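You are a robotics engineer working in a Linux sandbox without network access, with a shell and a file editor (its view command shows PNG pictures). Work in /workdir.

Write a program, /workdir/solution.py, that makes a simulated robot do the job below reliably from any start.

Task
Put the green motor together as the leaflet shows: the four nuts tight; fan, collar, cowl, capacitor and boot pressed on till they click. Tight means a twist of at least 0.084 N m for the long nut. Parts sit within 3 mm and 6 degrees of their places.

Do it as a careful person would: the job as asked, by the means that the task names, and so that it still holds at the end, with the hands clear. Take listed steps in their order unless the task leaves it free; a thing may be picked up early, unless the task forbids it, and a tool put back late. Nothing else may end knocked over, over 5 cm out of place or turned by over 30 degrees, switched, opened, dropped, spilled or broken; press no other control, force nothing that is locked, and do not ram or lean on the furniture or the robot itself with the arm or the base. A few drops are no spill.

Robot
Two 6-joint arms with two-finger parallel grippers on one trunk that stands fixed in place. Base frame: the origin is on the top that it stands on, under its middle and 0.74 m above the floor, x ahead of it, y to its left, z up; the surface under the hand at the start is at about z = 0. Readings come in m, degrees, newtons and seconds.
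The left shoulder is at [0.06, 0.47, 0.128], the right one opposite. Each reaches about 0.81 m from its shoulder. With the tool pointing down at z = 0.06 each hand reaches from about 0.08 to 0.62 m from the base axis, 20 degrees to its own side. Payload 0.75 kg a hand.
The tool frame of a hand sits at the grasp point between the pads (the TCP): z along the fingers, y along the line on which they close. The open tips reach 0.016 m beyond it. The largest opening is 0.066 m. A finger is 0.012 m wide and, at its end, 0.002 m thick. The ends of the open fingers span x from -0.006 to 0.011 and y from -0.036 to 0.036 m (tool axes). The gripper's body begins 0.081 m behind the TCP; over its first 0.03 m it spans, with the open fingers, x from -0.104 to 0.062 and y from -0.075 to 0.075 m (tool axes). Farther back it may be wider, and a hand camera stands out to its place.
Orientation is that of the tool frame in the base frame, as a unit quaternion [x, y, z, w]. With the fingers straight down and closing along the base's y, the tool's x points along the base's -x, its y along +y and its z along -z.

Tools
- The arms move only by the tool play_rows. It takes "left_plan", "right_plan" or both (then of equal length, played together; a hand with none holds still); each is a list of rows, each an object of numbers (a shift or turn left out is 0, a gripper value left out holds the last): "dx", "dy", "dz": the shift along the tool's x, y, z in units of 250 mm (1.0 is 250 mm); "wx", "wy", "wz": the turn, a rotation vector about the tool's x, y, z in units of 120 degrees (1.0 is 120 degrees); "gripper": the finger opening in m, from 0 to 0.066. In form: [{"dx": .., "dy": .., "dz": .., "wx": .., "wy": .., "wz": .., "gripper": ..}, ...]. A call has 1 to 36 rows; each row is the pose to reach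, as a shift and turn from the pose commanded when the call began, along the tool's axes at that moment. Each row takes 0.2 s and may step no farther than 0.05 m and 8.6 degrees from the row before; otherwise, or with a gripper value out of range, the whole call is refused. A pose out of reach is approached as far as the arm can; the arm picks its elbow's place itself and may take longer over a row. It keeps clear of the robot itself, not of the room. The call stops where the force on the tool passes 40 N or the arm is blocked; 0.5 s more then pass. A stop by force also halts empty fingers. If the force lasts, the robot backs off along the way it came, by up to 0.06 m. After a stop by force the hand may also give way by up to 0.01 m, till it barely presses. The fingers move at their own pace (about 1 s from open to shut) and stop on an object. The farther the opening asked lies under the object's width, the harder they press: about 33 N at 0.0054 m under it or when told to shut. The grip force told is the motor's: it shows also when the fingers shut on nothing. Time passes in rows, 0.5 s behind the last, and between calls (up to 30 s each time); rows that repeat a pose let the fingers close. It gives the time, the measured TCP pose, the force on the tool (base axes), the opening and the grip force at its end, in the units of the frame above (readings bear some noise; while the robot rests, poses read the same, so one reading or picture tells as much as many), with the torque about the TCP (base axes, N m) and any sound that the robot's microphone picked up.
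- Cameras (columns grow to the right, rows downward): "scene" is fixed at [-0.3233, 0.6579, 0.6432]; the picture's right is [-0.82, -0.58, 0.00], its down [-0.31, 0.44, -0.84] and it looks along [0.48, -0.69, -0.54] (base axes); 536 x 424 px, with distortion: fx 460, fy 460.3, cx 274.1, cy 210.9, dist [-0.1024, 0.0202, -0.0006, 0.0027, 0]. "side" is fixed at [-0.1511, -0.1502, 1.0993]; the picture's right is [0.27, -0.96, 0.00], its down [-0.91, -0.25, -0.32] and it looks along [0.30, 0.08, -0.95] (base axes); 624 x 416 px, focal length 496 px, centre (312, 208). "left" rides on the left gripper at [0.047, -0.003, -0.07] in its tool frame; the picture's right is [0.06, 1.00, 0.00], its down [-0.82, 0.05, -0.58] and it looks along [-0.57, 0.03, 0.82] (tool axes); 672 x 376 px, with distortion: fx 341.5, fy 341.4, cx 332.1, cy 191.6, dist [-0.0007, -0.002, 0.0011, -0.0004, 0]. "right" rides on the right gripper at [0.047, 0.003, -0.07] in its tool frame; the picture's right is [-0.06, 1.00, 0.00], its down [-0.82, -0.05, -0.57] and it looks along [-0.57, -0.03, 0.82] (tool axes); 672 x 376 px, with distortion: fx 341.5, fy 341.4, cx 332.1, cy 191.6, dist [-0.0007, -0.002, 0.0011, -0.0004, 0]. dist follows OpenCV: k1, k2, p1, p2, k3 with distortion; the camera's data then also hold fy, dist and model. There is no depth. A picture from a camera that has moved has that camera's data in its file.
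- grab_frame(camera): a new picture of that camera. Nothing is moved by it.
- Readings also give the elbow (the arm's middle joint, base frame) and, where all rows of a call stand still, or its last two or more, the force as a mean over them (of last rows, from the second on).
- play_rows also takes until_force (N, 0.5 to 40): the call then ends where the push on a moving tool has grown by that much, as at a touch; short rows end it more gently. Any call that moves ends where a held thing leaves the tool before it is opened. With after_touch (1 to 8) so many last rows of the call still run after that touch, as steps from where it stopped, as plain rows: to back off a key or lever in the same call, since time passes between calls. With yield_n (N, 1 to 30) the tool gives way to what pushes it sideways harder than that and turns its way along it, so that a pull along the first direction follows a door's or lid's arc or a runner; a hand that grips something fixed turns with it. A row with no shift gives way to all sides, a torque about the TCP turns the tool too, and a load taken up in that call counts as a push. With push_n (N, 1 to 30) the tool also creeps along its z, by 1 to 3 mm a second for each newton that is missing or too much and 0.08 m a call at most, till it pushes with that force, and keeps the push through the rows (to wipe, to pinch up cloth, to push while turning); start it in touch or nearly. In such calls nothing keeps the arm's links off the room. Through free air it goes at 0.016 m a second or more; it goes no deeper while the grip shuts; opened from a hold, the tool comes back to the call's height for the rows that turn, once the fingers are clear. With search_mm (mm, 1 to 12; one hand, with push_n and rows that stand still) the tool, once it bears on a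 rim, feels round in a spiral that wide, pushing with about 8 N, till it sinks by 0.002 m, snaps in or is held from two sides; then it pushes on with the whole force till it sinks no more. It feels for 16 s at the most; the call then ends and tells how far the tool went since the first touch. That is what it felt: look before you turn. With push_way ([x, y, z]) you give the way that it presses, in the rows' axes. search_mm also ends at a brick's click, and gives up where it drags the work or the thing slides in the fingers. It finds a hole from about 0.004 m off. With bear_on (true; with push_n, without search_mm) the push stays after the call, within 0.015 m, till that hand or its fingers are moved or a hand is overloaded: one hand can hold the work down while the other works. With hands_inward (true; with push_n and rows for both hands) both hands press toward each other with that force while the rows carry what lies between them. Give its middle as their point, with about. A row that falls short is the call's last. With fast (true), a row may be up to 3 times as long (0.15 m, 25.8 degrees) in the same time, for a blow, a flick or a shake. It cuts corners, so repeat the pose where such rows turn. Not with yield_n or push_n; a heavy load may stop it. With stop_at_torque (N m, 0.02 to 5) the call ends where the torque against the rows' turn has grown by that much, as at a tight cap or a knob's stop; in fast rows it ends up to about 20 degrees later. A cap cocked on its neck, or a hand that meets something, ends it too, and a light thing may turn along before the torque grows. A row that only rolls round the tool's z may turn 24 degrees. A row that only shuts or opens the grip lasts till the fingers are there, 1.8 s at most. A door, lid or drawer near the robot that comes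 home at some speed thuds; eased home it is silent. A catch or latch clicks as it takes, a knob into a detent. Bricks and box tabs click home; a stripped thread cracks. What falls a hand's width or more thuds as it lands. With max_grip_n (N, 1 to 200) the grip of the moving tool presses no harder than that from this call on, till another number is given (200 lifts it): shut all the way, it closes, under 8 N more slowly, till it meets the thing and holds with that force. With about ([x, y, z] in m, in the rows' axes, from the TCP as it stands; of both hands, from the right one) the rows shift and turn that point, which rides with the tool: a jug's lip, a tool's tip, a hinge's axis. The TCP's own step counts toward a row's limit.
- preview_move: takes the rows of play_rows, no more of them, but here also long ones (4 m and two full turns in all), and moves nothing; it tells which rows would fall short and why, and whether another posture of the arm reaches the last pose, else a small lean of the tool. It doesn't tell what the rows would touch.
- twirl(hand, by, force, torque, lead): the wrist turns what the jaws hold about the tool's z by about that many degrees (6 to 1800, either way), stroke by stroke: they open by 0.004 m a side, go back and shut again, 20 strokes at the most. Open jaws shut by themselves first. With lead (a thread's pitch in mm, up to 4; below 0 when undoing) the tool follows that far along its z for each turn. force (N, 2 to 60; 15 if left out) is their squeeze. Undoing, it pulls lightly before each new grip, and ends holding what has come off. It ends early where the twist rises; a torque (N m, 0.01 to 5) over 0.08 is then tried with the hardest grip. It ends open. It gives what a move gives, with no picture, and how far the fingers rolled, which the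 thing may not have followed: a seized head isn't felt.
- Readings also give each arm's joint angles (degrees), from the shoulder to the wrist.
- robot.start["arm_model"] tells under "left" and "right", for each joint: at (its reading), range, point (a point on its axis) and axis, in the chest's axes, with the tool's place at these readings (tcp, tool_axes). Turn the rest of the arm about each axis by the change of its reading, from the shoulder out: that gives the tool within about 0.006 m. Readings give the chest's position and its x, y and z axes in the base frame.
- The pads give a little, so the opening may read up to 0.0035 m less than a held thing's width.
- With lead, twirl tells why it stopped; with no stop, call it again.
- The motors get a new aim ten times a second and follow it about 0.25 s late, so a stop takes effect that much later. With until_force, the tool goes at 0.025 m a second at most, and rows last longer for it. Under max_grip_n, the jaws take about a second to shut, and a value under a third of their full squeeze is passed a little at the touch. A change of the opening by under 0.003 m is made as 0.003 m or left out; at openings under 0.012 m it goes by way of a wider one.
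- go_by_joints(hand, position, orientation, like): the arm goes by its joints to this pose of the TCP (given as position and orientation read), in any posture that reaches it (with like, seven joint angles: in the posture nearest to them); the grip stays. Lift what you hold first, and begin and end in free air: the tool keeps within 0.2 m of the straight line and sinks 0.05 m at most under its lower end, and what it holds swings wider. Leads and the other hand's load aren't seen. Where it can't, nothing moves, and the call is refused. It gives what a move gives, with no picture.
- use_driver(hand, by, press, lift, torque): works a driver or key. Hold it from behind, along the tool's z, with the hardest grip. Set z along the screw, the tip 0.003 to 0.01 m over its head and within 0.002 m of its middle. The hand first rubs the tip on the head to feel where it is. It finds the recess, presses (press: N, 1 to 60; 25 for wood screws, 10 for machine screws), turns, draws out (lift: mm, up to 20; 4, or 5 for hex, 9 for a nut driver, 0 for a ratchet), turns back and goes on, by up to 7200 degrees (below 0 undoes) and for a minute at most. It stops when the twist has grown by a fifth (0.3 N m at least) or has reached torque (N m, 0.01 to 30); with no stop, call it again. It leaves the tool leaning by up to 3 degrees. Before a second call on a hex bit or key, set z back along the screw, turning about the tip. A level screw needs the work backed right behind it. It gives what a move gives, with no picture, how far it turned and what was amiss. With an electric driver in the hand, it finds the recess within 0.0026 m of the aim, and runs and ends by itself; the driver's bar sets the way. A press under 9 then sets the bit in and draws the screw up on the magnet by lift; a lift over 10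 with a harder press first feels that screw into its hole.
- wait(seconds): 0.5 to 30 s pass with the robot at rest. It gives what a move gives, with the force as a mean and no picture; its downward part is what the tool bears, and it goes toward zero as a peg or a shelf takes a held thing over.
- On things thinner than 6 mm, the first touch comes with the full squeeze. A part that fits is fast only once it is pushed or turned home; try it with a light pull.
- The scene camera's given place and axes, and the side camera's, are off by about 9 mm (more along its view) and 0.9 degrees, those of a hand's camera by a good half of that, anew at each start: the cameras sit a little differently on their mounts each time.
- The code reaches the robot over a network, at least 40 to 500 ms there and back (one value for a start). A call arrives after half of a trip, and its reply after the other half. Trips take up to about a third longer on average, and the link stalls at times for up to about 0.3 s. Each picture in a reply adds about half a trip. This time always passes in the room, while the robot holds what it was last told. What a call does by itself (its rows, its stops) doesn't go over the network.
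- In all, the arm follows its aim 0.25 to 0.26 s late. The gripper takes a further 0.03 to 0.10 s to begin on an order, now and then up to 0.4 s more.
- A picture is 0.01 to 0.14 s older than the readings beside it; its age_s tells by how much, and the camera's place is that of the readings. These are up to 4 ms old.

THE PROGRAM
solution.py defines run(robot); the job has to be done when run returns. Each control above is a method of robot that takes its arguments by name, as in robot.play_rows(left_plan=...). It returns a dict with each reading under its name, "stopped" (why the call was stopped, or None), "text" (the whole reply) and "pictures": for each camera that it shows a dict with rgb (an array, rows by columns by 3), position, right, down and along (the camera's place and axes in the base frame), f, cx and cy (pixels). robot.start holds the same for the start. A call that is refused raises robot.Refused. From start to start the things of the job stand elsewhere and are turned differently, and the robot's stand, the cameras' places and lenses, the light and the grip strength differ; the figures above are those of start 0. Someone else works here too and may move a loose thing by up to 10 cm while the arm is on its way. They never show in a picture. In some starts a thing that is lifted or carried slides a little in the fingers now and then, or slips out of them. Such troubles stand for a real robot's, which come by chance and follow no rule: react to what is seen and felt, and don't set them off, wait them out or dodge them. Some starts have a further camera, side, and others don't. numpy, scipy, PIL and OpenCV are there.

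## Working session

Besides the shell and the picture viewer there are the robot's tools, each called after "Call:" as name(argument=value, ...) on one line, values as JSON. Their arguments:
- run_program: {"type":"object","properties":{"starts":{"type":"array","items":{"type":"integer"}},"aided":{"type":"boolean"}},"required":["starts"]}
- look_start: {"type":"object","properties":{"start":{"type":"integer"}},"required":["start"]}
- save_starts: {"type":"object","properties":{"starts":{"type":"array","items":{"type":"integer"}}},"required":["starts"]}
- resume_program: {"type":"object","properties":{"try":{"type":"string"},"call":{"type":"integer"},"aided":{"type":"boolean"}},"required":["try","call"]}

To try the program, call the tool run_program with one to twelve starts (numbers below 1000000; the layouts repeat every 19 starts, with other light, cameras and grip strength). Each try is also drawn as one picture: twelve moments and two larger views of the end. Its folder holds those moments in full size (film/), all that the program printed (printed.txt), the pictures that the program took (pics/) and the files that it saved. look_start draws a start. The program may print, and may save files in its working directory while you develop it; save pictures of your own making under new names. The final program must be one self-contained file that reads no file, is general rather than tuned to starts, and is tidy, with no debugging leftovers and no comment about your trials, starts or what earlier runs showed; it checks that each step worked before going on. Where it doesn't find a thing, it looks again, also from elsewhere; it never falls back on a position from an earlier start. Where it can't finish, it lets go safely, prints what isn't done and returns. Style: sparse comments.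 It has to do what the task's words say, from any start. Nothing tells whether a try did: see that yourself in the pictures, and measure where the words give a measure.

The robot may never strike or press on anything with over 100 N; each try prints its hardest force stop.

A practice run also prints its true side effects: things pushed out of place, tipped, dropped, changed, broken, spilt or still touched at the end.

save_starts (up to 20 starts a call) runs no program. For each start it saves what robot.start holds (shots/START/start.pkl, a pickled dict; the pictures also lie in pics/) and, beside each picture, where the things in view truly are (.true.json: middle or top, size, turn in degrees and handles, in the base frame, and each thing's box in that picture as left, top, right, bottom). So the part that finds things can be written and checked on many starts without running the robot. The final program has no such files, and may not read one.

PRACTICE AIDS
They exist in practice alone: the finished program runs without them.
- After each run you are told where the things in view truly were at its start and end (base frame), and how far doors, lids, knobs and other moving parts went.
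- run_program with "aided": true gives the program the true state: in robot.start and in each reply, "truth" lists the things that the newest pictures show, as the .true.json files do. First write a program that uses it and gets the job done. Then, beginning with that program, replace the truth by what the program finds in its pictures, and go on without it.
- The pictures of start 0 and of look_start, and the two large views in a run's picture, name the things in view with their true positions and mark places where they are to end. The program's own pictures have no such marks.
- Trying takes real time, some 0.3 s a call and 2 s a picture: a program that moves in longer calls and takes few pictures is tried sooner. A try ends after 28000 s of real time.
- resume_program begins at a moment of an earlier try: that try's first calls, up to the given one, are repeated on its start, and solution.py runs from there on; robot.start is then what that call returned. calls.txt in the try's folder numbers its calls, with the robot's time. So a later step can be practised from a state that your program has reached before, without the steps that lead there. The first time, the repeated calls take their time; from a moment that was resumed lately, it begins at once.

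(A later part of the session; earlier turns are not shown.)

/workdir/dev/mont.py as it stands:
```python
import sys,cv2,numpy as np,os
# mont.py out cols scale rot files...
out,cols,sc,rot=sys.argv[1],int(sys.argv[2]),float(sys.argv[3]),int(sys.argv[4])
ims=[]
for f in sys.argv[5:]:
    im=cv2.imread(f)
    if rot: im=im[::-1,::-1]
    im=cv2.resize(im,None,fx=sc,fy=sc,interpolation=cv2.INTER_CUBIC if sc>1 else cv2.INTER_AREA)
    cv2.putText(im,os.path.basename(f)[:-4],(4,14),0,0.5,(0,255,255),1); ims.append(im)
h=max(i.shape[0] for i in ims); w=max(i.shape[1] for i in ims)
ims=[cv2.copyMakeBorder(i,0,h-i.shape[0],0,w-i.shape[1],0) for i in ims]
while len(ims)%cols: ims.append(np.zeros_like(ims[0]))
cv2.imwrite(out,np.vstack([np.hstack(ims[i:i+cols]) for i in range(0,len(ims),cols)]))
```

```bash
cd /workdir; tail -330 solution.py
```

```text
                raise Trouble("the %s was not found" % kind.name)
            things = [t for t in things if t.glimpse is None] or things
            if things[0].glimpse is not None:
                self.confirm(things[0])
                continue
            if things[0].kind is not kind:
                self.stand_up(things[0])
                continue
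            things = [t for t in things if t.kind is kind]
            cost, arm, tool, thing = min(((*self.choose(t, self.stations(step), tilts), t) for t in things), key=lambda plan: plan[0])
            if cost < np.inf:
                if cost > 14 and self.drag(thing, cost):
                    continue
                self.take(arm, thing, tool)
                return arm
            room = Room(self.world)
            ways = sorted(((self.delivery(arm, kind, inverse(grasp_at(kind, 30, tilt)), self.stations(step), room)[0], tilt, arm)
                           for arm in self.arms for tilt in tilts[:3]), key=lambda way: way[0])[:3]
            ways = [way for way in ways if way[0] < np.inf]
            if not any(self.relay(thing, onward) for thing in things) and not self.drag(things[0]):
                break
        raise Trouble("the %s is out of reach" % kind.name)

    def vantage(self, arm, step, tool):
        """A pose with a free straight way to this one, from which the held part does not hide where it is to go."""
        room, level = Room(self.world), min(step.gates[0] + 30 * (step.kind is ROTOR), SHAFT_TOP)
        level = SHAFT_TOP if step.kind in (SHIELD, COWL) else level
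        radius = {"stud": 3, "cup": 17, "capacitor": 15}.get(step.guide, 5)
        mouth = carry(self.station_of(step, level), around(radius, range(0, 360, 30)))
        ahead, best = unit(-tool[:3, 0] * [1, 1, 0]), (-1, tool)
        for offsets in (range(0, 22, 7), range(-10, -81, -10)):
            for by in offsets:
                moved = shifted(tool, by * ahead)
                if arm.reach(moved) is None or room.clearance(moved, arm.width, arm.burden) < 5:
                    break
                seen = carry(inverse(moved @ arm.mount), mouth)
                shown = (~screened([(fingers(round(arm.width)), inverse(arm.mount)), (arm.held.kind.solids, arm.seen)], seen)
                         & (np.abs(seen[:, 1] / seen[:, 2]) < 0.5)).mean() - abs(by) / 250
                if shown > best[0]:
                    best = shown, moved
        return best[1]

    def line_up(self, arm, step):
        """Brings the held part over its place; gives the turn with which it is to go in."""
        kind = step.kind
        for _ in range(3):
            grip = arm.grip
            _, yaw = self.delivery(arm, kind, grip, self.stations(step), Room(self.world))
            if yaw is None:
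                raise Trouble("the %s cannot be brought to its place" % kind.name)
            tool = self.station_of(step, self.above(step)) @ pose(axes=rz(yaw)) @ inverse(grip)
            self.travel(arm, self.vantage(arm, step, tool))
            self.inspect(arm)
            if norm(step_between(grip, arm.grip)) < 5:
                break
        return yaw

    def insert(self, arm, step):
        """Threads the held part on and takes it down to where it rests.

        The soft seal would be stripped out of the fingers, so it is let go once it is on the shaft.
        """
        kind, yaw = step.kind, self.line_up(arm, step)
        tool = lambda level: self.station_of(step, level) @ pose(axes=rz(yaw)) @ inverse(arm.grip)
        foot = lambda: self.level(arm.tool @ arm.grip)
        arm.glide(tool(self.above(step)))
        self.left.clicks = self.right.clicks = 0
        for gate in step.gates:
            first, through = gate == step.gates[0], max(gate - 2.4, step.rest + 0.8)
            within = (0.5 if first and kind is not ROTOR else 0.9, 1.6, 1.2, 0.4 if kind is SHIELD else 5.0)
            for _ in range(4):
                arm.glide(tool(gate + 9), 6.0, free=first)
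                self.look(arm, discover=False)
                arm.glide(tool(gate + 4.5), 2.5, free=first)
                contact = carry(arm.grip, {ROTOR: 33, SHIELD: 18.2 * first}.get(kind, 0) * UP)
                arm.settle(tool(gate - 2), contact, within, 6.0)
                self.look(arm, discover=False)
                arm.settle(tool(gate - 2), contact, 1.1 * np.array(within), 6.0)
                arm.plunge(contact, foot() - gate + 6)
                arm.wiggle(lambda: foot() > through)
                self.look(arm, discover=False)
                if foot() < through + 0.3:
                    break
            else:
                raise Trouble("the %s does not go in" % kind.name)
        step.thing, step.presses = arm.held, 0
        if kind is NUT:
            self.screw(arm, step)
        elif kind is not SEAL:
            if foot() > step.rest + 8:
                arm.glide(tool(step.rest + 5), 5.0, free=False)
            arm.plunge(arm.grip[:3, 3], foot() - step.rest + 3.5)
        self.release(arm, step)
        self.rise(arm)

    def level(self, place):
        return carry(inverse(self.housing.pose), place[:3, 3])[2]

    def fast(self, step):
        """Whether a part has been drawn tight or has clicked, if it is one that has to."""
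        return step.tight if step.kind is NUT else step.rest == step.home or self.left.clicks + self.right.clicks > 0

    def book(self, step, level, yaw):
        """Notes that the step's part sits on its guide."""
        thing, place = step.thing, self.station_of(step, level)
        thing.pose, thing.state, thing.missed = place @ pose(axes=rz(yaw - heading(place[:, 0]))), "placed", False
        self.world.filter.reset(thing, variances(0.4, 0.4, 1.0, 0.5, 0.5, 2.0), self.base(step))

    def release(self, arm, step):
        place = arm.tool @ arm.grip
        self.let_go(arm)
        level = step.home if self.fast(step) else self.level(place) if step.kind is NUT else step.rest
        self.book(step, level, heading(place[:, 0]))

    def trace(self, view, step):
        """The score and the pose of the part's best fit along its way in, also where it hangs cocked on the first rim."""
        thing, kind, gate = step.thing, step.kind, step.gates[0]
        yaw, clicked, trials = heading(thing.pose[:, 0]), step.rest > step.home and self.fast(step), []
        turns = [(0, 0, angle) for angle in range(0, 1 + 45 * (kind is NUT), 15)]
        starts = list(itertools.product(np.arange(step.home, gate + 3, 4), turns))
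        starts += [(gate - 3, lean) for lean in around(28, range(0, 360, 45)) if kind.height < 20 and kind is not NUT]
        for level, turned in starts:
            self.book(step, level, yaw)
            thing.pose, free = thing.pose @ pose(axes=turn(turned)), level > gate - 8
            trial = self.world.match(view, thing, variances(free, free, 2, [1 + 10 * free] * 2, 5))
            place = view.camera @ trial.place
            cocked = lean_of(place) > COCKED
            possible = self.level(place) > gate - 9 and not clicked if cocked else self.level(place) > step.home - 3
            trials.append(((trial.score - 0.1 * cocked) * (possible and trial.paint > 0.4 and trial.count > 20), place))
        return max(trials, key=lambda trial: trial[0])

    def check(self, step):
        """Looks for the part on its guide; gives the height of its foot, a little more if it is cocked."""
        thing, kind = step.thing, step.kind
        arm = min(self.arms, key=lambda arm: norm(arm.tool[:3, 3] - thing.middle))
        here = [self.look(arm)] if norm(arm.tool[:3, 3] - thing.middle) < 110 + kind.height else []
        low, high = (carry(place, min(kind.height, 90) * UP) for place in (thing.pose, self.station_of(step, step.gates[0])))
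        for view in itertools.chain(here, self.watch(low), self.watch(high, 2)):
            fit, booked = view.fits.get(thing), (self.level(thing.pose), heading(thing.pose[:, 0]))
            if not (fit and fit.score > 0.7 and fit.paint > 0.4):
                score, place = self.trace(view, step)
                better = score > (fit.score + 0.08 if fit and fit.paint > 0.4 else 0.6)
                self.book(step, *((self.level(place), heading(place[:, 0])) if better else booked))
                if better and lean_of(place) > COCKED:
                    thing.pose = place
                if not (better or fit and fit.paint > 0.4):
                    continue
            return self.level(thing.pose) + lean_of(thing.pose) // COCKED
        thing.last, thing.state, thing.missed, thing.fallen, step.thing = thing.middle, "lost", True, True, None
        raise Trouble("the %s is not on its place" % kind.name)

    def press(self, step, found):
        """Presses a part home, from the level where it was found, with the fingertips, which straddle the shaft."""
        thing, kind, tip = step.thing, step.kind, np.array([PAD, 0, TIP])
        if lean_of(thing.pose) > COCKED:
            self.book(step, found, heading(thing.pose[:, 0]))
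        fork, top = max(kind.width / 2 + 3.5, 12.2), carry(thing.pose, (kind.height + 5) * UP)
        tools = {yaw: pose(top - pointing(yaw, 0) @ tip, pointing(yaw, 0)) for yaw in range(0, 360, 10)}
        options, room = {yaw: (tool, backed(tool, HOVER)) for yaw, tool in tools.items()}, Room(self.world, [thing])
        _, yaw, arm = min(((*easiest(arm, options, room, fork + 10), arm) for arm in self.arms),
                          key=lambda way: way[0] + norm(way[2].tool[:3, 3] - top) / 100)
        if yaw is None:
            raise Trouble("the %s cannot be pressed" % kind.name)
        goal = self.approach(arm, thing, tools[yaw], fork + 10)
        for slack in (1.0, 1.1):
            arm.settle(shifted(goal(), -5 * UP), tip, slack * np.array((0.5 + (kind.width > 25), 1.8, 1.5, 8)), 4.5)
            if slack == 1:
                self.look(arm, discover=False)
        arm.open_to(fork)
        arm.failures.pop()
        foot, seen = lambda: self.level(arm.tool) - TIP - kind.height, self.level(thing.pose)
        if seen > step.rest + 4:
            tool, first = lambda level: shifted(goal(), (level - seen - 5) * UP), max(seen - 11, step.rest)
            arm.glide(tool(first), 2.5, start=goal(), free=False)
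            arm.wiggle(lambda: foot() > first + 4)
            if first > step.rest + 5:
                arm.glide(tool(step.rest + 5), 2.5, start=tool(first), free=False)
        arm.plunge(tip, foot() - step.rest + 3)
        for force in (14, 20, 25, 29, 33, 36, 39, 46):
            clicked = self.fast(step)
            done = arm.push(tip, force)
            if clicked or self.fast(step) and force > 30 or not done:
                break
        if done:
            arm.push(tip, 0)
        arm.glide(shifted(arm.tool, 6 * UP), 2.0, free=False)
        arm.open_to(fork + 20)
        self.book(step, step.home if self.fast(step) else step.rest, heading(thing.pose[:, 0]))
        self.rise(arm)

    def take_off(self, step):
        """Lifts a part that does not go home off its guide. A collar that has fallen is then taken to be on its head."""
        thing, kind = step.thing, step.kind
        lift = (self.above(step) - self.level(thing.pose)) * UP
        _, arm, tool = self.choose(thing, [shifted(thing.pose, lift)], TILTS)
        if arm is None:
            return
        self.clasp(arm, thing, tool)
        arm.failures.pop()
        arm.load = kind.mass
        arm.glide(shifted(arm.tool, lift), 3.0, free=False)
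        step.thing = None
        self.inspect(arm)
        if kind is COLLAR and thing.fallen:
            thing.kind = FLIPPED_COLLAR

    def rescrew(self, step):
        """Takes a nut that is on its stud anew and screws it on."""
        thing, room = step.thing, Room(self.world, [step.thing])
        tools = {yaw: thing.pose @ grasp_at(NUT, yaw, 0) for yaw in range(30, 390, 60)}
        options = {yaw: [backed(tool, HOVER)] + [thing.pose @ pose(axes=rz(-STROKE * k / 4)) @ grasp_at(NUT, yaw, 0) for k in range(5)]
                   for yaw, tool in tools.items()}
        _, yaw, arm = min(((*easiest(arm, options, room, NUT.width + 9), arm) for arm in self.arms), key=lambda way: way[0])
        if yaw is None:
            raise Trouble("the nut cannot be taken on its stud")
        self.clasp(arm, thing, tools[yaw])
        arm.failures.pop()
        self.screw(arm, step)
        self.release(arm, step)
        self.rise(arm)

    def screw(self, arm, step):
        """Runs a nut down its stud stroke by stroke and draws it tight."""
        foot = lambda: self.level(arm.tool @ arm.grip)
        start, level = arm.command[5], foot()
        for stroke in range(26):
            free = arm.send(arm.rolls(STROKE), stop_at_torque=0.06)
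            if not free and self.tighten(arm):
                step.tight = True
                return
            level = max(level - STROKE / 360, step.home)
            back = [arm.command] + arm.rolls((start - arm.command[5]) * arm.chain.sign)
            rest = back[-1].copy()
            if stroke == 0 or not free:
                rest[:5] = (arm.q - arm.lag(arm.q, 0.5 * np.eye(6)[1]))[:5]
            rest[1] += 0.1 * np.clip(foot() - level, 0, 2)
            arm.send(back + [rest] * 2, [NUT.width + 7] * (len(back) + 1) + [NUT.width - 4])
            if arm.width < NUT.width - 3:
                raise Trouble("the nut has left the fingers")
        raise Trouble("the nut does not get tight")

    def tighten(self, arm):
        """Turns on slowly; tells whether the nut has stood up to a firm twist."""
        arm.open_to(0)
        twists = [0.0]
        for _ in range(12):
            arm.send(arm.rolls(1.5 if twists[-1] > 0.12 else 4))
            twists.append(arm.reply[arm.side + "_torque"][2])
            if min(twists[-2:]) > 0.17:
                arm.send(arm.rolls(-1))
                return True
        return False

    def recover(self, step):
        """Gets the hands empty and clear after a trouble."""
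        for arm in self.arms:
            thing = arm.held
            if thing and arm.slipped and norm((arm.tool @ arm.grip - self.station_of(step, step.home))[:2, 3]) < 12:
                step.thing = thing
            if thing and thing is step.thing:
                self.release(arm, step)
            elif thing and arm.slipped:
                self.let_go(arm)
            if thing or Room(self.world).clearance(arm.tool, arm.width) < 12 or arm.tool[2, 3] < 50:
                self.rise(arm)
                self.look(arm)
            if arm.held:
                self.set_down(arm)
            with suppress(Trouble):
                self.park(arm)

    def advance(self, step):
        """Takes a step on from wherever it stands, till it is seen to be done."""
        if not step.thing:
            self.insert(self.fetch(step), step)
        for tried in range(4):
            level = self.check(step)
            high = level - step.home > (3.0 if tried or step.rest > step.home else 2.0)
            if self.fast(step) and not high:
                for kind in step.covers:
                    self.world.of(kind)[0].state = "covered"
                step.done = True
                return
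            if step.kind is NUT:
                step.tight = False
                self.rescrew(step)
            elif step.presses < PRESSES:
                step.presses += 1
                self.press(step, level)
            else:
                step.presses = 0
                self.take_off(step)
                break
        raise Trouble("the %s does not go home" % step.kind.name)

    def work(self):
        if not self.cup:
            self.survey()
        for step in self.steps:
            for attempt in itertools.count(1):
                try:
                    if attempt > 1:
                        self.recover(step)
                    if not step.done:
                        self.advance(step)
                    break
                except self.troubles as trouble:
                    if attempt == ATTEMPTS or step.searches == SEARCHES:
                        raise
                    print("Trying again:", trouble)

    def finish(self):
        """Lets go of everything, takes the hands away and tells what is left."""
        left = [step for step in self.steps if not step.done]
        if left and self.cup:
            with suppress(*self.troubles):
                self.recover(left[0])
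        for arm in self.arms:
            with suppress(*self.troubles):
                self.park(arm)
        print("Not done: " + ", ".join(step.kind.name for step in left) if left else "The motor is put together.")


def run(robot):
    job = Job(robot)
    try:
        job.work()
    except Exception as trouble:
        print("Stopped:", trouble)
    job.finish()
```

```bash
cd /workdir; grep -n "Step(" solution.py; P=runs/038_start125/pics; python dev/mont.py v/a.png 4 0.62 1 $(for n in 761 808 818 825 829 833 844 846 859 868 878 885 890 894 903 916 921 925 933 943 948 954 967 971; do ls $P/${n}_*.png; done)
```

```text
2204:    return [Step(ROTOR, "housing", ROTOR_HOME, (66.0,)),
2205:            Step(SLINGER, "shaft", 105.5, (SHAFT_TOP,)),
2206:            Step(BEARING, "shaft", 113.5, (SHAFT_TOP,)),
2207:            Step(SHIELD, "shaft", RIM_TOP, (SHAFT_TOP - 18.2, STUD_TOP), covers=(SLINGER, BEARING)),
2208:            *(Step(NUT, "stud", 114.8, (STUD_TOP,), angle=angle) for angle in (45, 225, 135, 315)),
2209:            Step(SEAL, "shaft", 129.5, (SHAFT_TOP,)),
2210:            Step(SPACER, "shaft", 137.5, (SHAFT_TOP,)),
2211:            Step(FAN, "shaft", 146.6, (SHAFT_TOP,), 1.5),
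2212:            Step(COLLAR, "shaft", 168.5, (SHAFT_TOP,), 1.5),
2213:            Step(COWL, "housing", 114.6, (152.0, 119.3), 2.2, covers=(ROTOR, SEAL, SPACER, FAN, COLLAR)),
2214:            Step(CAPACITOR, "cup", CUP_FLOOR, (CUP_TOP,), 5.5),
2215:            Step(BOOT, "capacitor", CUP_FLOOR + 44.8, (CUP_FLOOR + 56,), 1.5)]
```

View /workdir/v/a.png

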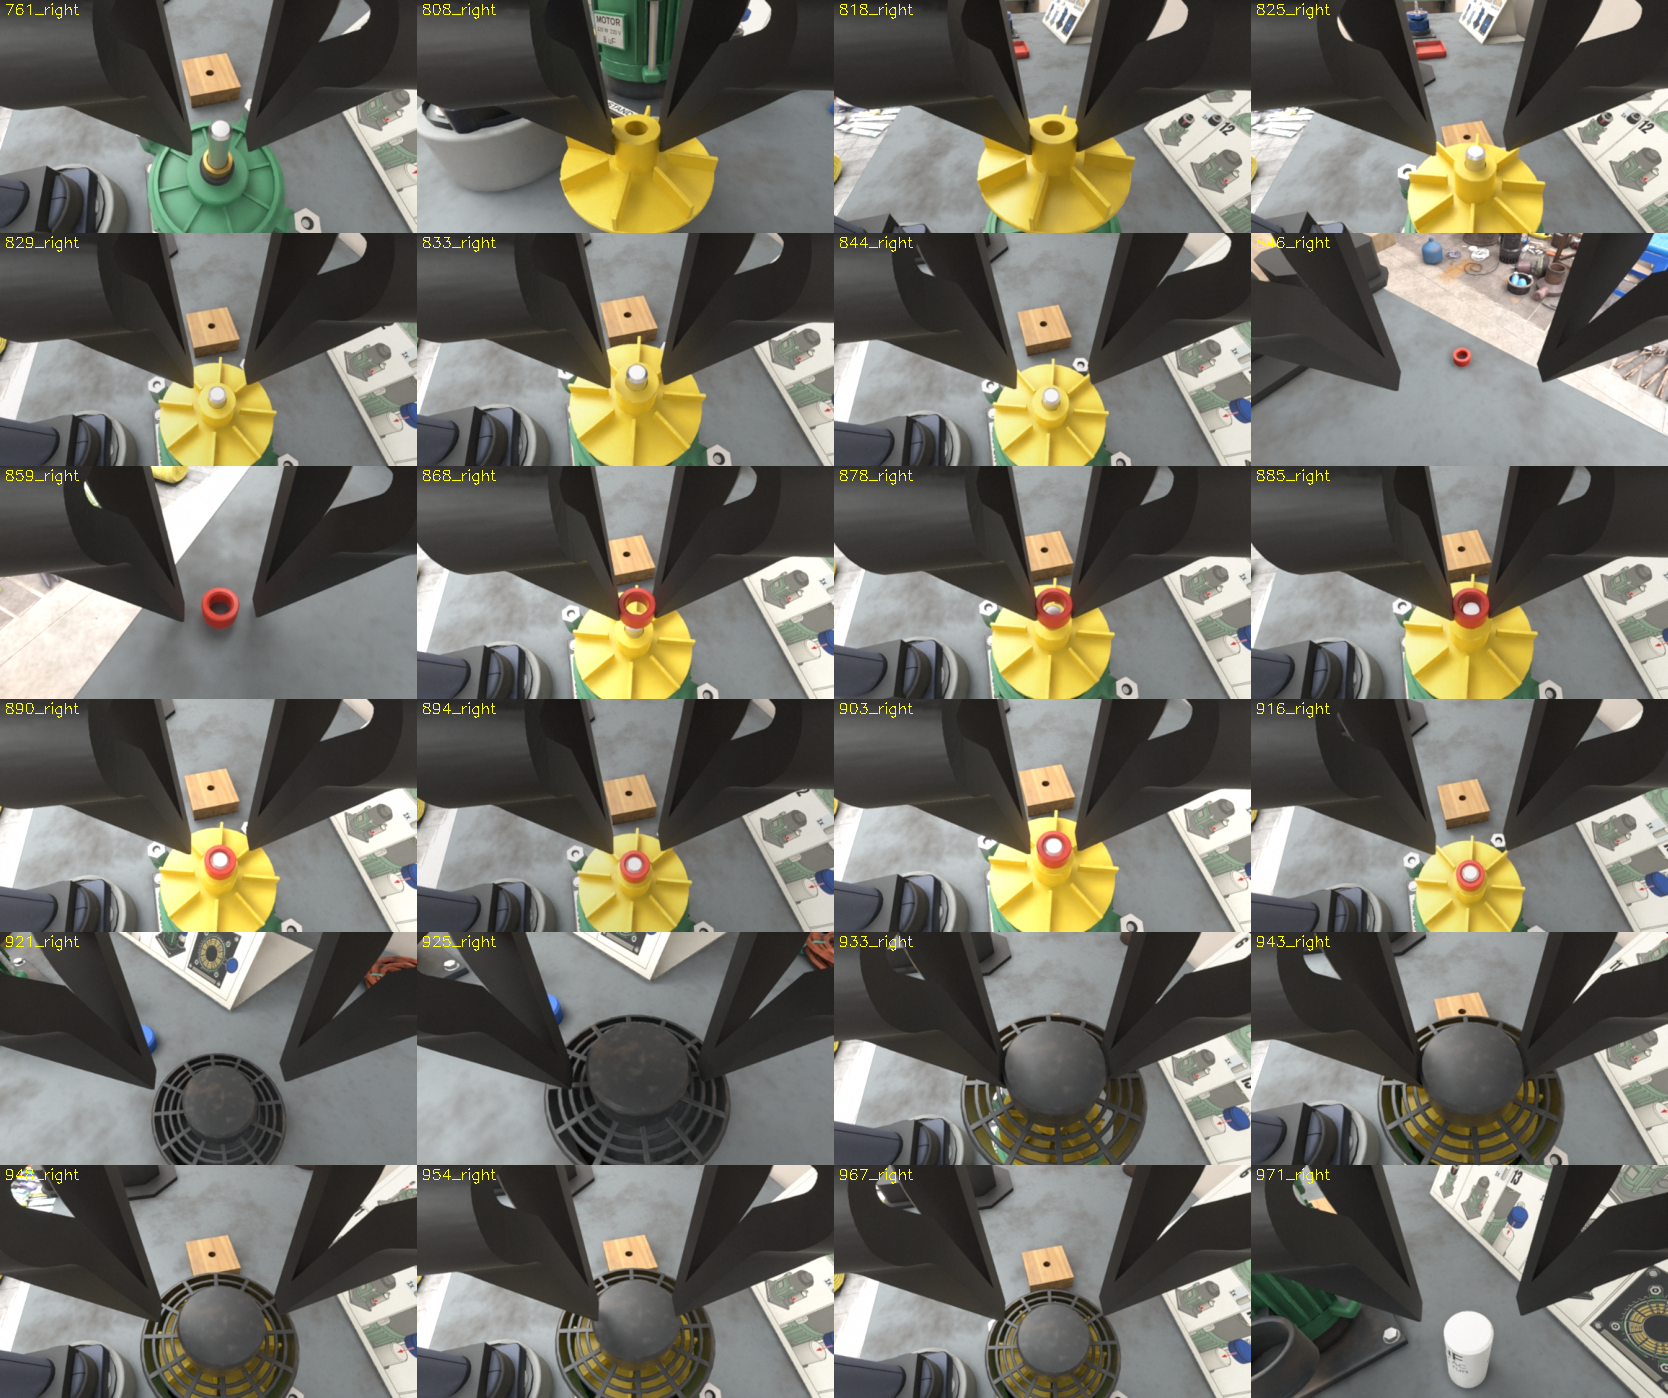

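```bash
cd /workdir; cat > /tmp/seq.py <<'E'
import sys,glob,cv2,numpy as np,os
for s in sys.argv[1:]:
    fs=[f for f in glob.glob(f'runs/038_start{s}/pics/*.png') if f.endswith(('left.png','right.png'))]
    fs.sort(key=lambda f:int(os.path.basename(f).split('_')[0]))
    out=[]
    for f in fs:
        im=cv2.imread(f)[::-1,::-1][150:,230:450]
        h=cv2.cvtColor(np.ascontiguousarray(im),cv2.COLOR_BGR2HSV)
        y=((h[...,0]>18)&(h[...,0]<35)&(h[...,1]>130)&(h[...,2]>110)).mean()
        g=((h[...,0]>55)&(h[...,0]<90)&(h[...,1]>70)).mean()
        out.append(os.path.basename(f)[:-4].replace('_left','l').replace('_right','r')+('Y' if y>.2 else 'G' if g>.2 else ''))
    print(s,' '.join(out))
E
python /tmp/seq.py 128 129 130 132 135
```

```text
128 000l 000r 007r 010r 012r 015rG 017r 021l 024l 026lG 029l 031lG 036r 039l 042r 044l 047l 049l 053l 057l 060l 064l 066l 073l 145l 147l 149l 152l 155l 159l 162l 164l 171l 190l 192l 194l 197l 201l 204l 213l 215l 222l 231lG 233lG 235lG 238lG 240lG 244lG 248lG 250lG 252lG 256lG 259lG 265lG 279l 281l 284l 288l 290l 295l 299r 301r 304r 307r 309rG 313rG 315rG 317rG 367rG 371l 374l 376l 378l 381l 384lG 387lG 389lG 391lG 437lG 441l 443l 446l 449l 452lG 455lG 457l 459l 509l 511l 517l 519l 521l 524l 526lG 529lG 531lG 533lG 580lG 623r 625r 629r 641r 646r 663r 665r 667r 672r 674rG 677rG 683rG 685rG 689rG 699r 701r 705r 708r 710rG 713rG 716rG 718rG 724rG 726rY 728rY 730rY 733rY 735rY 738rY 744rY 746rY 752rY 754rY 756rY 760rY 774rY 776r 796r 798r 800r 803r 805rY 808rY 811rY 815rY 820rY 822rY 824rY 828rY 839rY 841r 844r 846r 849r 851r 853r 856r 860r 862r 864r 866r 868r 873r 875r 877r 879r 891r 895r 897r 899r 902r 905r 908r 912r 915r 921rG 923r 925r 927r 939r 950r 952r 954r 957r 959r 962r 964r 966r 971rG 973r 975r 977r 989r
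129 000l 000r 007r 010r 012r 015rG 017r 021l 024l 026lG 029l 031l 036l 039r 043r 045r 049r 052r 055r 059r 062r 064r 071r 074r 089r 091r 095r 099r 102r 105r 108r 111r 118r 139l 141l 143l 147l 149l 153l 159l 161l 168l 179lG 181lG 183lG 187lG 189lG 192lG 198lG 200lG 202lG 205lG 207lG 214lG 219l 222l 227l 230l 232lG 236lG 246lG 249lG 297l 304r 306r 316r 327r 330rG 333rG 339rG 341rG 389rG 392l 397l 399l 401l 404l 406lG 409l 418l 422l 470lG 472l 495l 497l 499l 502l 514l 519l 526r 528r 531r 534r 536rG 539r 549r 552r 598rG 601r 603r 607r 612r 614rG 617rG 627rG 629rG 633rG 635r 645r 647r 652r 655r 657rG 660rG 662rG 665rG 671rG 677rY 679rY 681rY 684rY 687rY 690rY 693rY 698rY 704rY 706rY 708rY 712rY 727rY 730r 733r 799r 801r 803r 806r 811r 815r 817r 819r 821l 823r 825r 828l 830l 832r 834r 836r 842r 845r 847r 854r 860r 863r 865r 880r 886r 890r 892r 898r 901r 903r 915r 918r 921r 926r 934r 936r 939r 942r 945rY 948rY 950rY 952rY 957rY 959rY 961rY 967rY 978rY 980r 982r 984r 987r 989r 992r 994r 996r 999r 1001r 1003r 1008r 1010r 1012r 1014r 1027r 1029r 1031r 1034r 1037r 1039r 1042r 1052r 1054r 1061r 1063r 1065r 1067r 1079r 1090r 1092r 1095r 1098r 1100r 1103r 1110r 1112r 1117r 1119r 1121r 1124r 1135r
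130 000l 000r 007r 010r 012r 015rG 017r 021l 024lG 026lG 029lG 031lG 036l 039r 041l 044l 046l 050l 054l 057l 061l 063l 071l 074l 076l 078l 082l 084l 088l 094l 099l 106l 134l 136l 138l 142l 146l 149l 154l 157l 163l 172lG 174lG 176lG 180lG 182lG 185lG 188lG 191lG 193lG 195lG 197lG 204lG 208l 210l 213l 216l 218lG 221lG 224lG 226lG 274lG 278l 280l 282l 285l 288lG 291lG 293lG 295lG 342l 344l 365l 367l 369l 373l 375lG 378l 382l 384l 434lG 437rG 439rG 443rG 454rG 457l 461l 463l 465l 468l 471l 474lG 480lG 482lG 527lG 530r 540r 543r 545r 554r 556r 559rG 562rG 572rG 576rG 579r 591r 593r 596r 599r 601rG 604rG 611rG 615rG 622rG 624r 626rY 628rY 631rY 633rY 636rY 641rY 643rY 649rY 651rY 653rY 657rY 669rY 671r 673r 675r 678r 680rY 683rY 693rY 698rY 704rY 706rY 708rY 710rY 723rY 727r 729r 731r 734r 736r 739r 742r 745r 747r 749r 751r 756r 758r 760r 762r 764r 777r 782r 784r 786r 789r 793r 796r 800r 804r 810r 812r 814r 816r 829r 840r 842r 844r 847r 849r 852r 854r 856r 861r 863r 865r 867r 881r
132 000l 000r 007r 010r 012rG 015rG 017r 021l 024l 026lG 029lG 031lG 036r 039l 042l 044l 046l 050l 054l 057l 062l 064l 071l 103l 105l 107l 111l 115l 118l 122l 124l 131l 143l 145l 148l 151l 154l 157l 159l 161l 168l 176lG 179lG 181lG 184lG 186lG 190lG 194lG 196lG 198lG 200lG 203lG 209lG 212l 214l 216l 219l 221lG 225lG 228lG 230lG 280lG 284l 286l 293l 296l 298lG 301lG 309lG 315lG 361l 366l 368l 372l 375l 380lG 386l 388l 391l 395l 397lG 401l 404l 406l 452lG 454lG 467r 470r 472r 481r 484r 486r 497r 501r 503r 514r 518r 520r 522r 525l 527l 529l 534l 536l 539l 542l 544lG 547lG 552lG 554lG 601lG 610r 613r 617r 622r 624rG 627rG 633rG 635rG 639rG 641rG 643rG 653rG 669rG 671r 677r 679r 681r 684r 686rG 689rG 692rG 694rG 700rG 706rY 708rY 710rY 713rY 716rY 719rY 722rY 726rY 732rY 734rY 736rY 739rY 751rY 761r 763r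 767r 770r 772rY 776rY 782rY 784rY 789rY 791rY 793rY 798rY 810rY 812r 814r 816r 819r 821r 824r 834r 839r 841r 843r 845r 850r 852r 854r 856r 868r 870r 872r 874r 877r 879r 882r 884r 886r 892rG 894r 897r 899r 911r 941r 944r 957r 959r 961r 965r 967r 970r 974r 977r 982rG 984r 986r 988r 999r
135 000l 000r 007r 010r 012rG 015rG 017rG 021l 024l 026lG 029lG 031lG 036l 039r 042r 044l 047l 049l 053l 057l 060l 062l 065l 072l 183l 185l 193l 200l 202l 205l 208l 210l 214l 224l 233l 239l 242l 256r 258r 260r 263r 266r 269r 272r 274r 281r 290lG 292lG 294lG 298lG 300lG 303lG 307lG 310lG 312lG 315lG 317lG 324lG 327l 329l 332l 335l 337lG 340lG 342lG 344lG 391lG 394lG 396lG 398lG 409lG 413l 415l 417l 420l 423lG 426lG 433lG 435lG 482lG 484l 488l 490l 492l 495l 498lG 501lG 503l 505l 552lG 554l 596l 598l 600l 603l 618l 623l 631r 633r 636r 639r 641rG 644r 651r 653r 698rG 700r 708r 710r 712r 718r 720rG 723rG 730rG 732rG 736rG 738r 748r 750r 752r 755r 758rG 761rG 766rG 768rG 774rG 776rY 778rY 780rY 783rY 785rY 788rY 791rY 793rY 799rY 801rY 804rY 808rY 819rY 828r 830r 832r 835r 837rY 840rY 846rY 848rY 853rY 855rY 857rY 865rY 875rY 877r 879r 881r 884r 886r 889r 892r 894r 896r 900r 902r 908r 910r 912r 914r 926r 928r 930r 932r 935r 937r 940r 950r 954r 960r 963r 965r 967r 980r 991r 993r 995r 998r 1000r 1003r 1005r 1007r 1012r 1014r 1016r 1018r 1032r
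```

```bash
cd /workdir; cat > /tmp/pick.py <<'E'
import glob,cv2,numpy as np,os
L=[(128,204),(128,215),(128,222),(128,724),(129,671),(129,978),(130,622),(130,723),(132,700),(132,810),(135,774),(135,875)]
ims=[]
for s,n in L:
    f=glob.glob(f'runs/038_start{s}/pics/{n:03d}_*.png')[0]
    im=np.ascontiguousarray(cv2.imread(f)[::-1,::-1][130:,210:470])
    im=cv2.resize(im,None,fx=1.5,fy=1.5,interpolation=cv2.INTER_CUBIC)
    cv2.putText(im,f'{s}:{n}',(4,16),0,0.6,(0,255,255),2); ims.append(im)
cv2.imwrite('v/b.png',np.vstack([np.hstack(ims[i:i+4]) for i in range(0,12,4)]))
E
python /tmp/pick.py; for s in 124 125 126 127 128 129 130 131 132 133 134 135; do echo "== $s"; cat runs/038_start$s/printed.txt; done
```

```text
== 124
Trying again: the dust seal has slipped out of the fingers
Trying again: the fan has slipped out of the fingers
The motor is put together.
== 125
The motor is put together.
== 126
Trying again: the dust seal was not where it had been
Trying again: the dust seal was not where it had been
Trying again: the dust seal was not where it had been
Trying again: the dust seal is out of reach
Trying again: the dust seal was not where it had been
Trying again: the dust seal was not where it had been
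Trying again: the dust seal is out of reach
Trying again: the dust seal is out of reach
Trying again: the dust seal cannot be stood up
Trying again: the dust seal cannot be stood up
Trying again: the dust seal cannot be stood up
Trying again: the dust seal cannot be stood up
Trying again: the dust seal cannot be stood up
Stopped: the dust seal cannot be stood up
Not done: dust seal, spacer, fan, collar, cowl, capacitor, boot
== 127
The motor is put together.
== 128
Trying again: the dust seal has slipped out of the fingers
The motor is put together.
== 129
Trying again: the collar has slipped out of the fingers
Trying again: the right hand was stopped on its way
Trying again: the right hand was stopped on its way
Trying again: the right hand was stopped on its way
Trying again: the right hand was stopped on its way
Trying again: the right hand was stopped on its way
Trying again: the right hand was stopped on its way
The motor is put together.
== 130
The motor is put together.
== 131
Trying again: the boot has slipped out of the fingers
The motor is put together.
== 132
Trying again: the nut has slipped out of the fingers
Trying again: the nut was not where it had been
Trying again: the nut was not where it had been
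Trying again: the nut was not where it had been
Trying again: the nut was not where it had been
Trying again: the boot is not as it had been
The motor is put together.
== 133
The motor is put together.
== 134
The motor is put together.
== 135
Trying again: the left hand was stopped on its way
The motor is put together.
```

View /workdir/v/b.png

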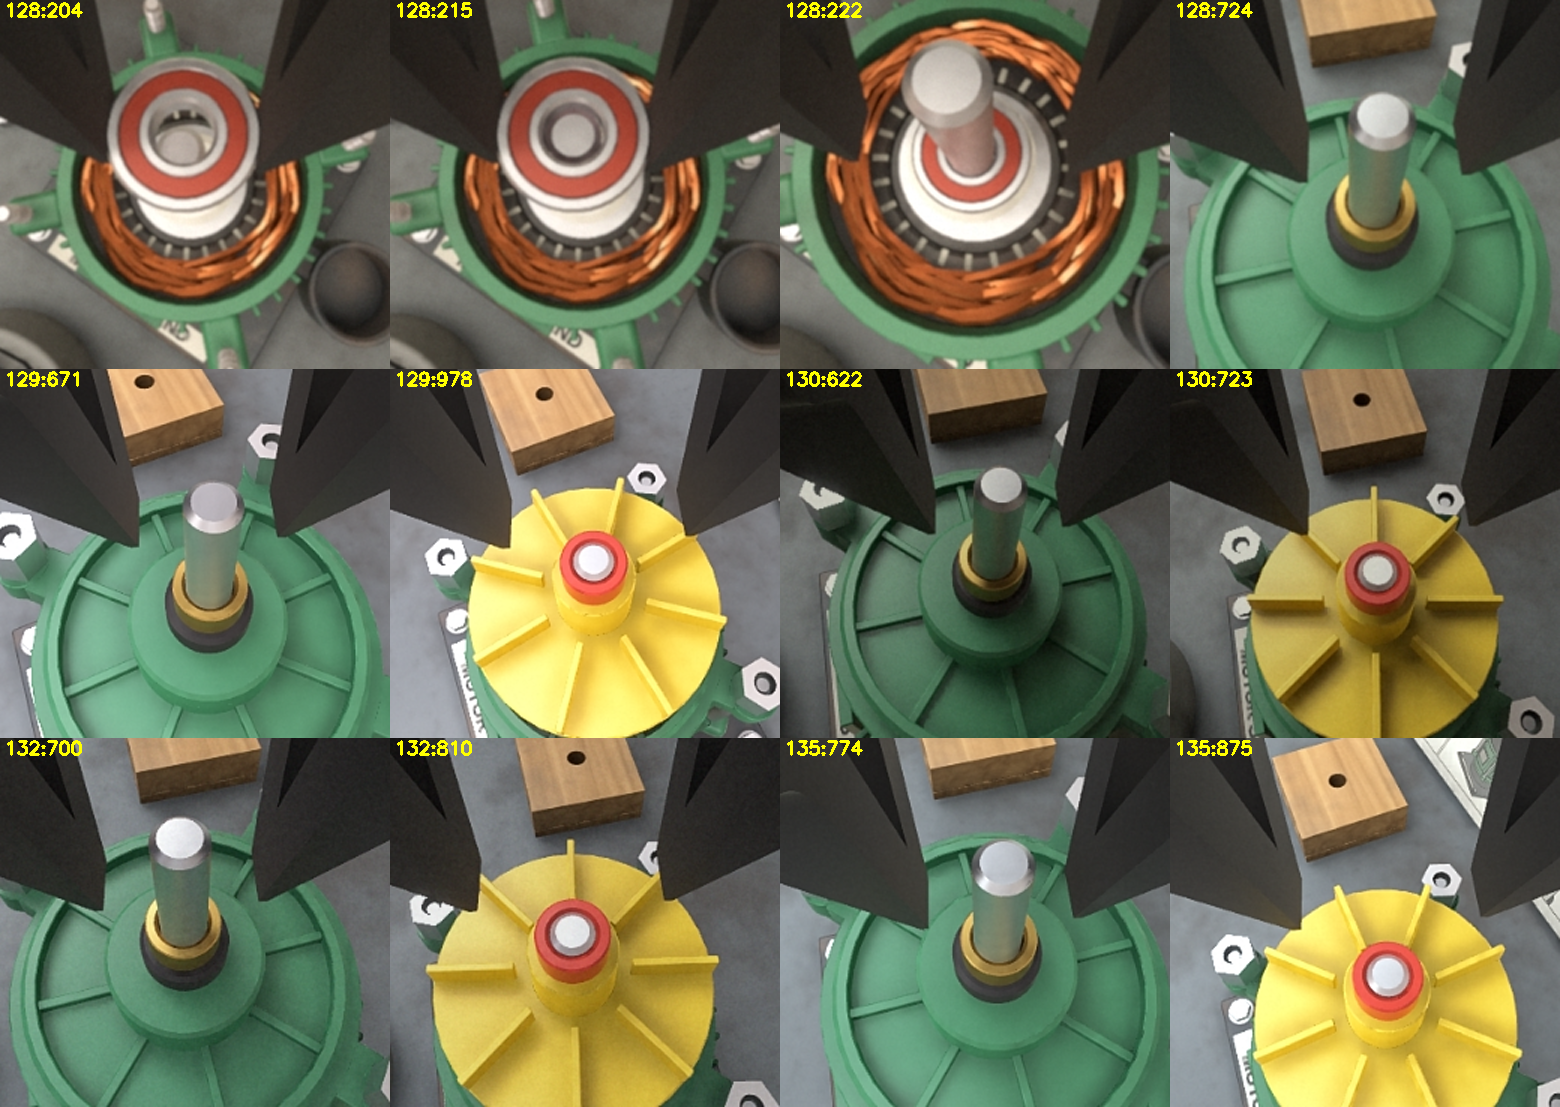

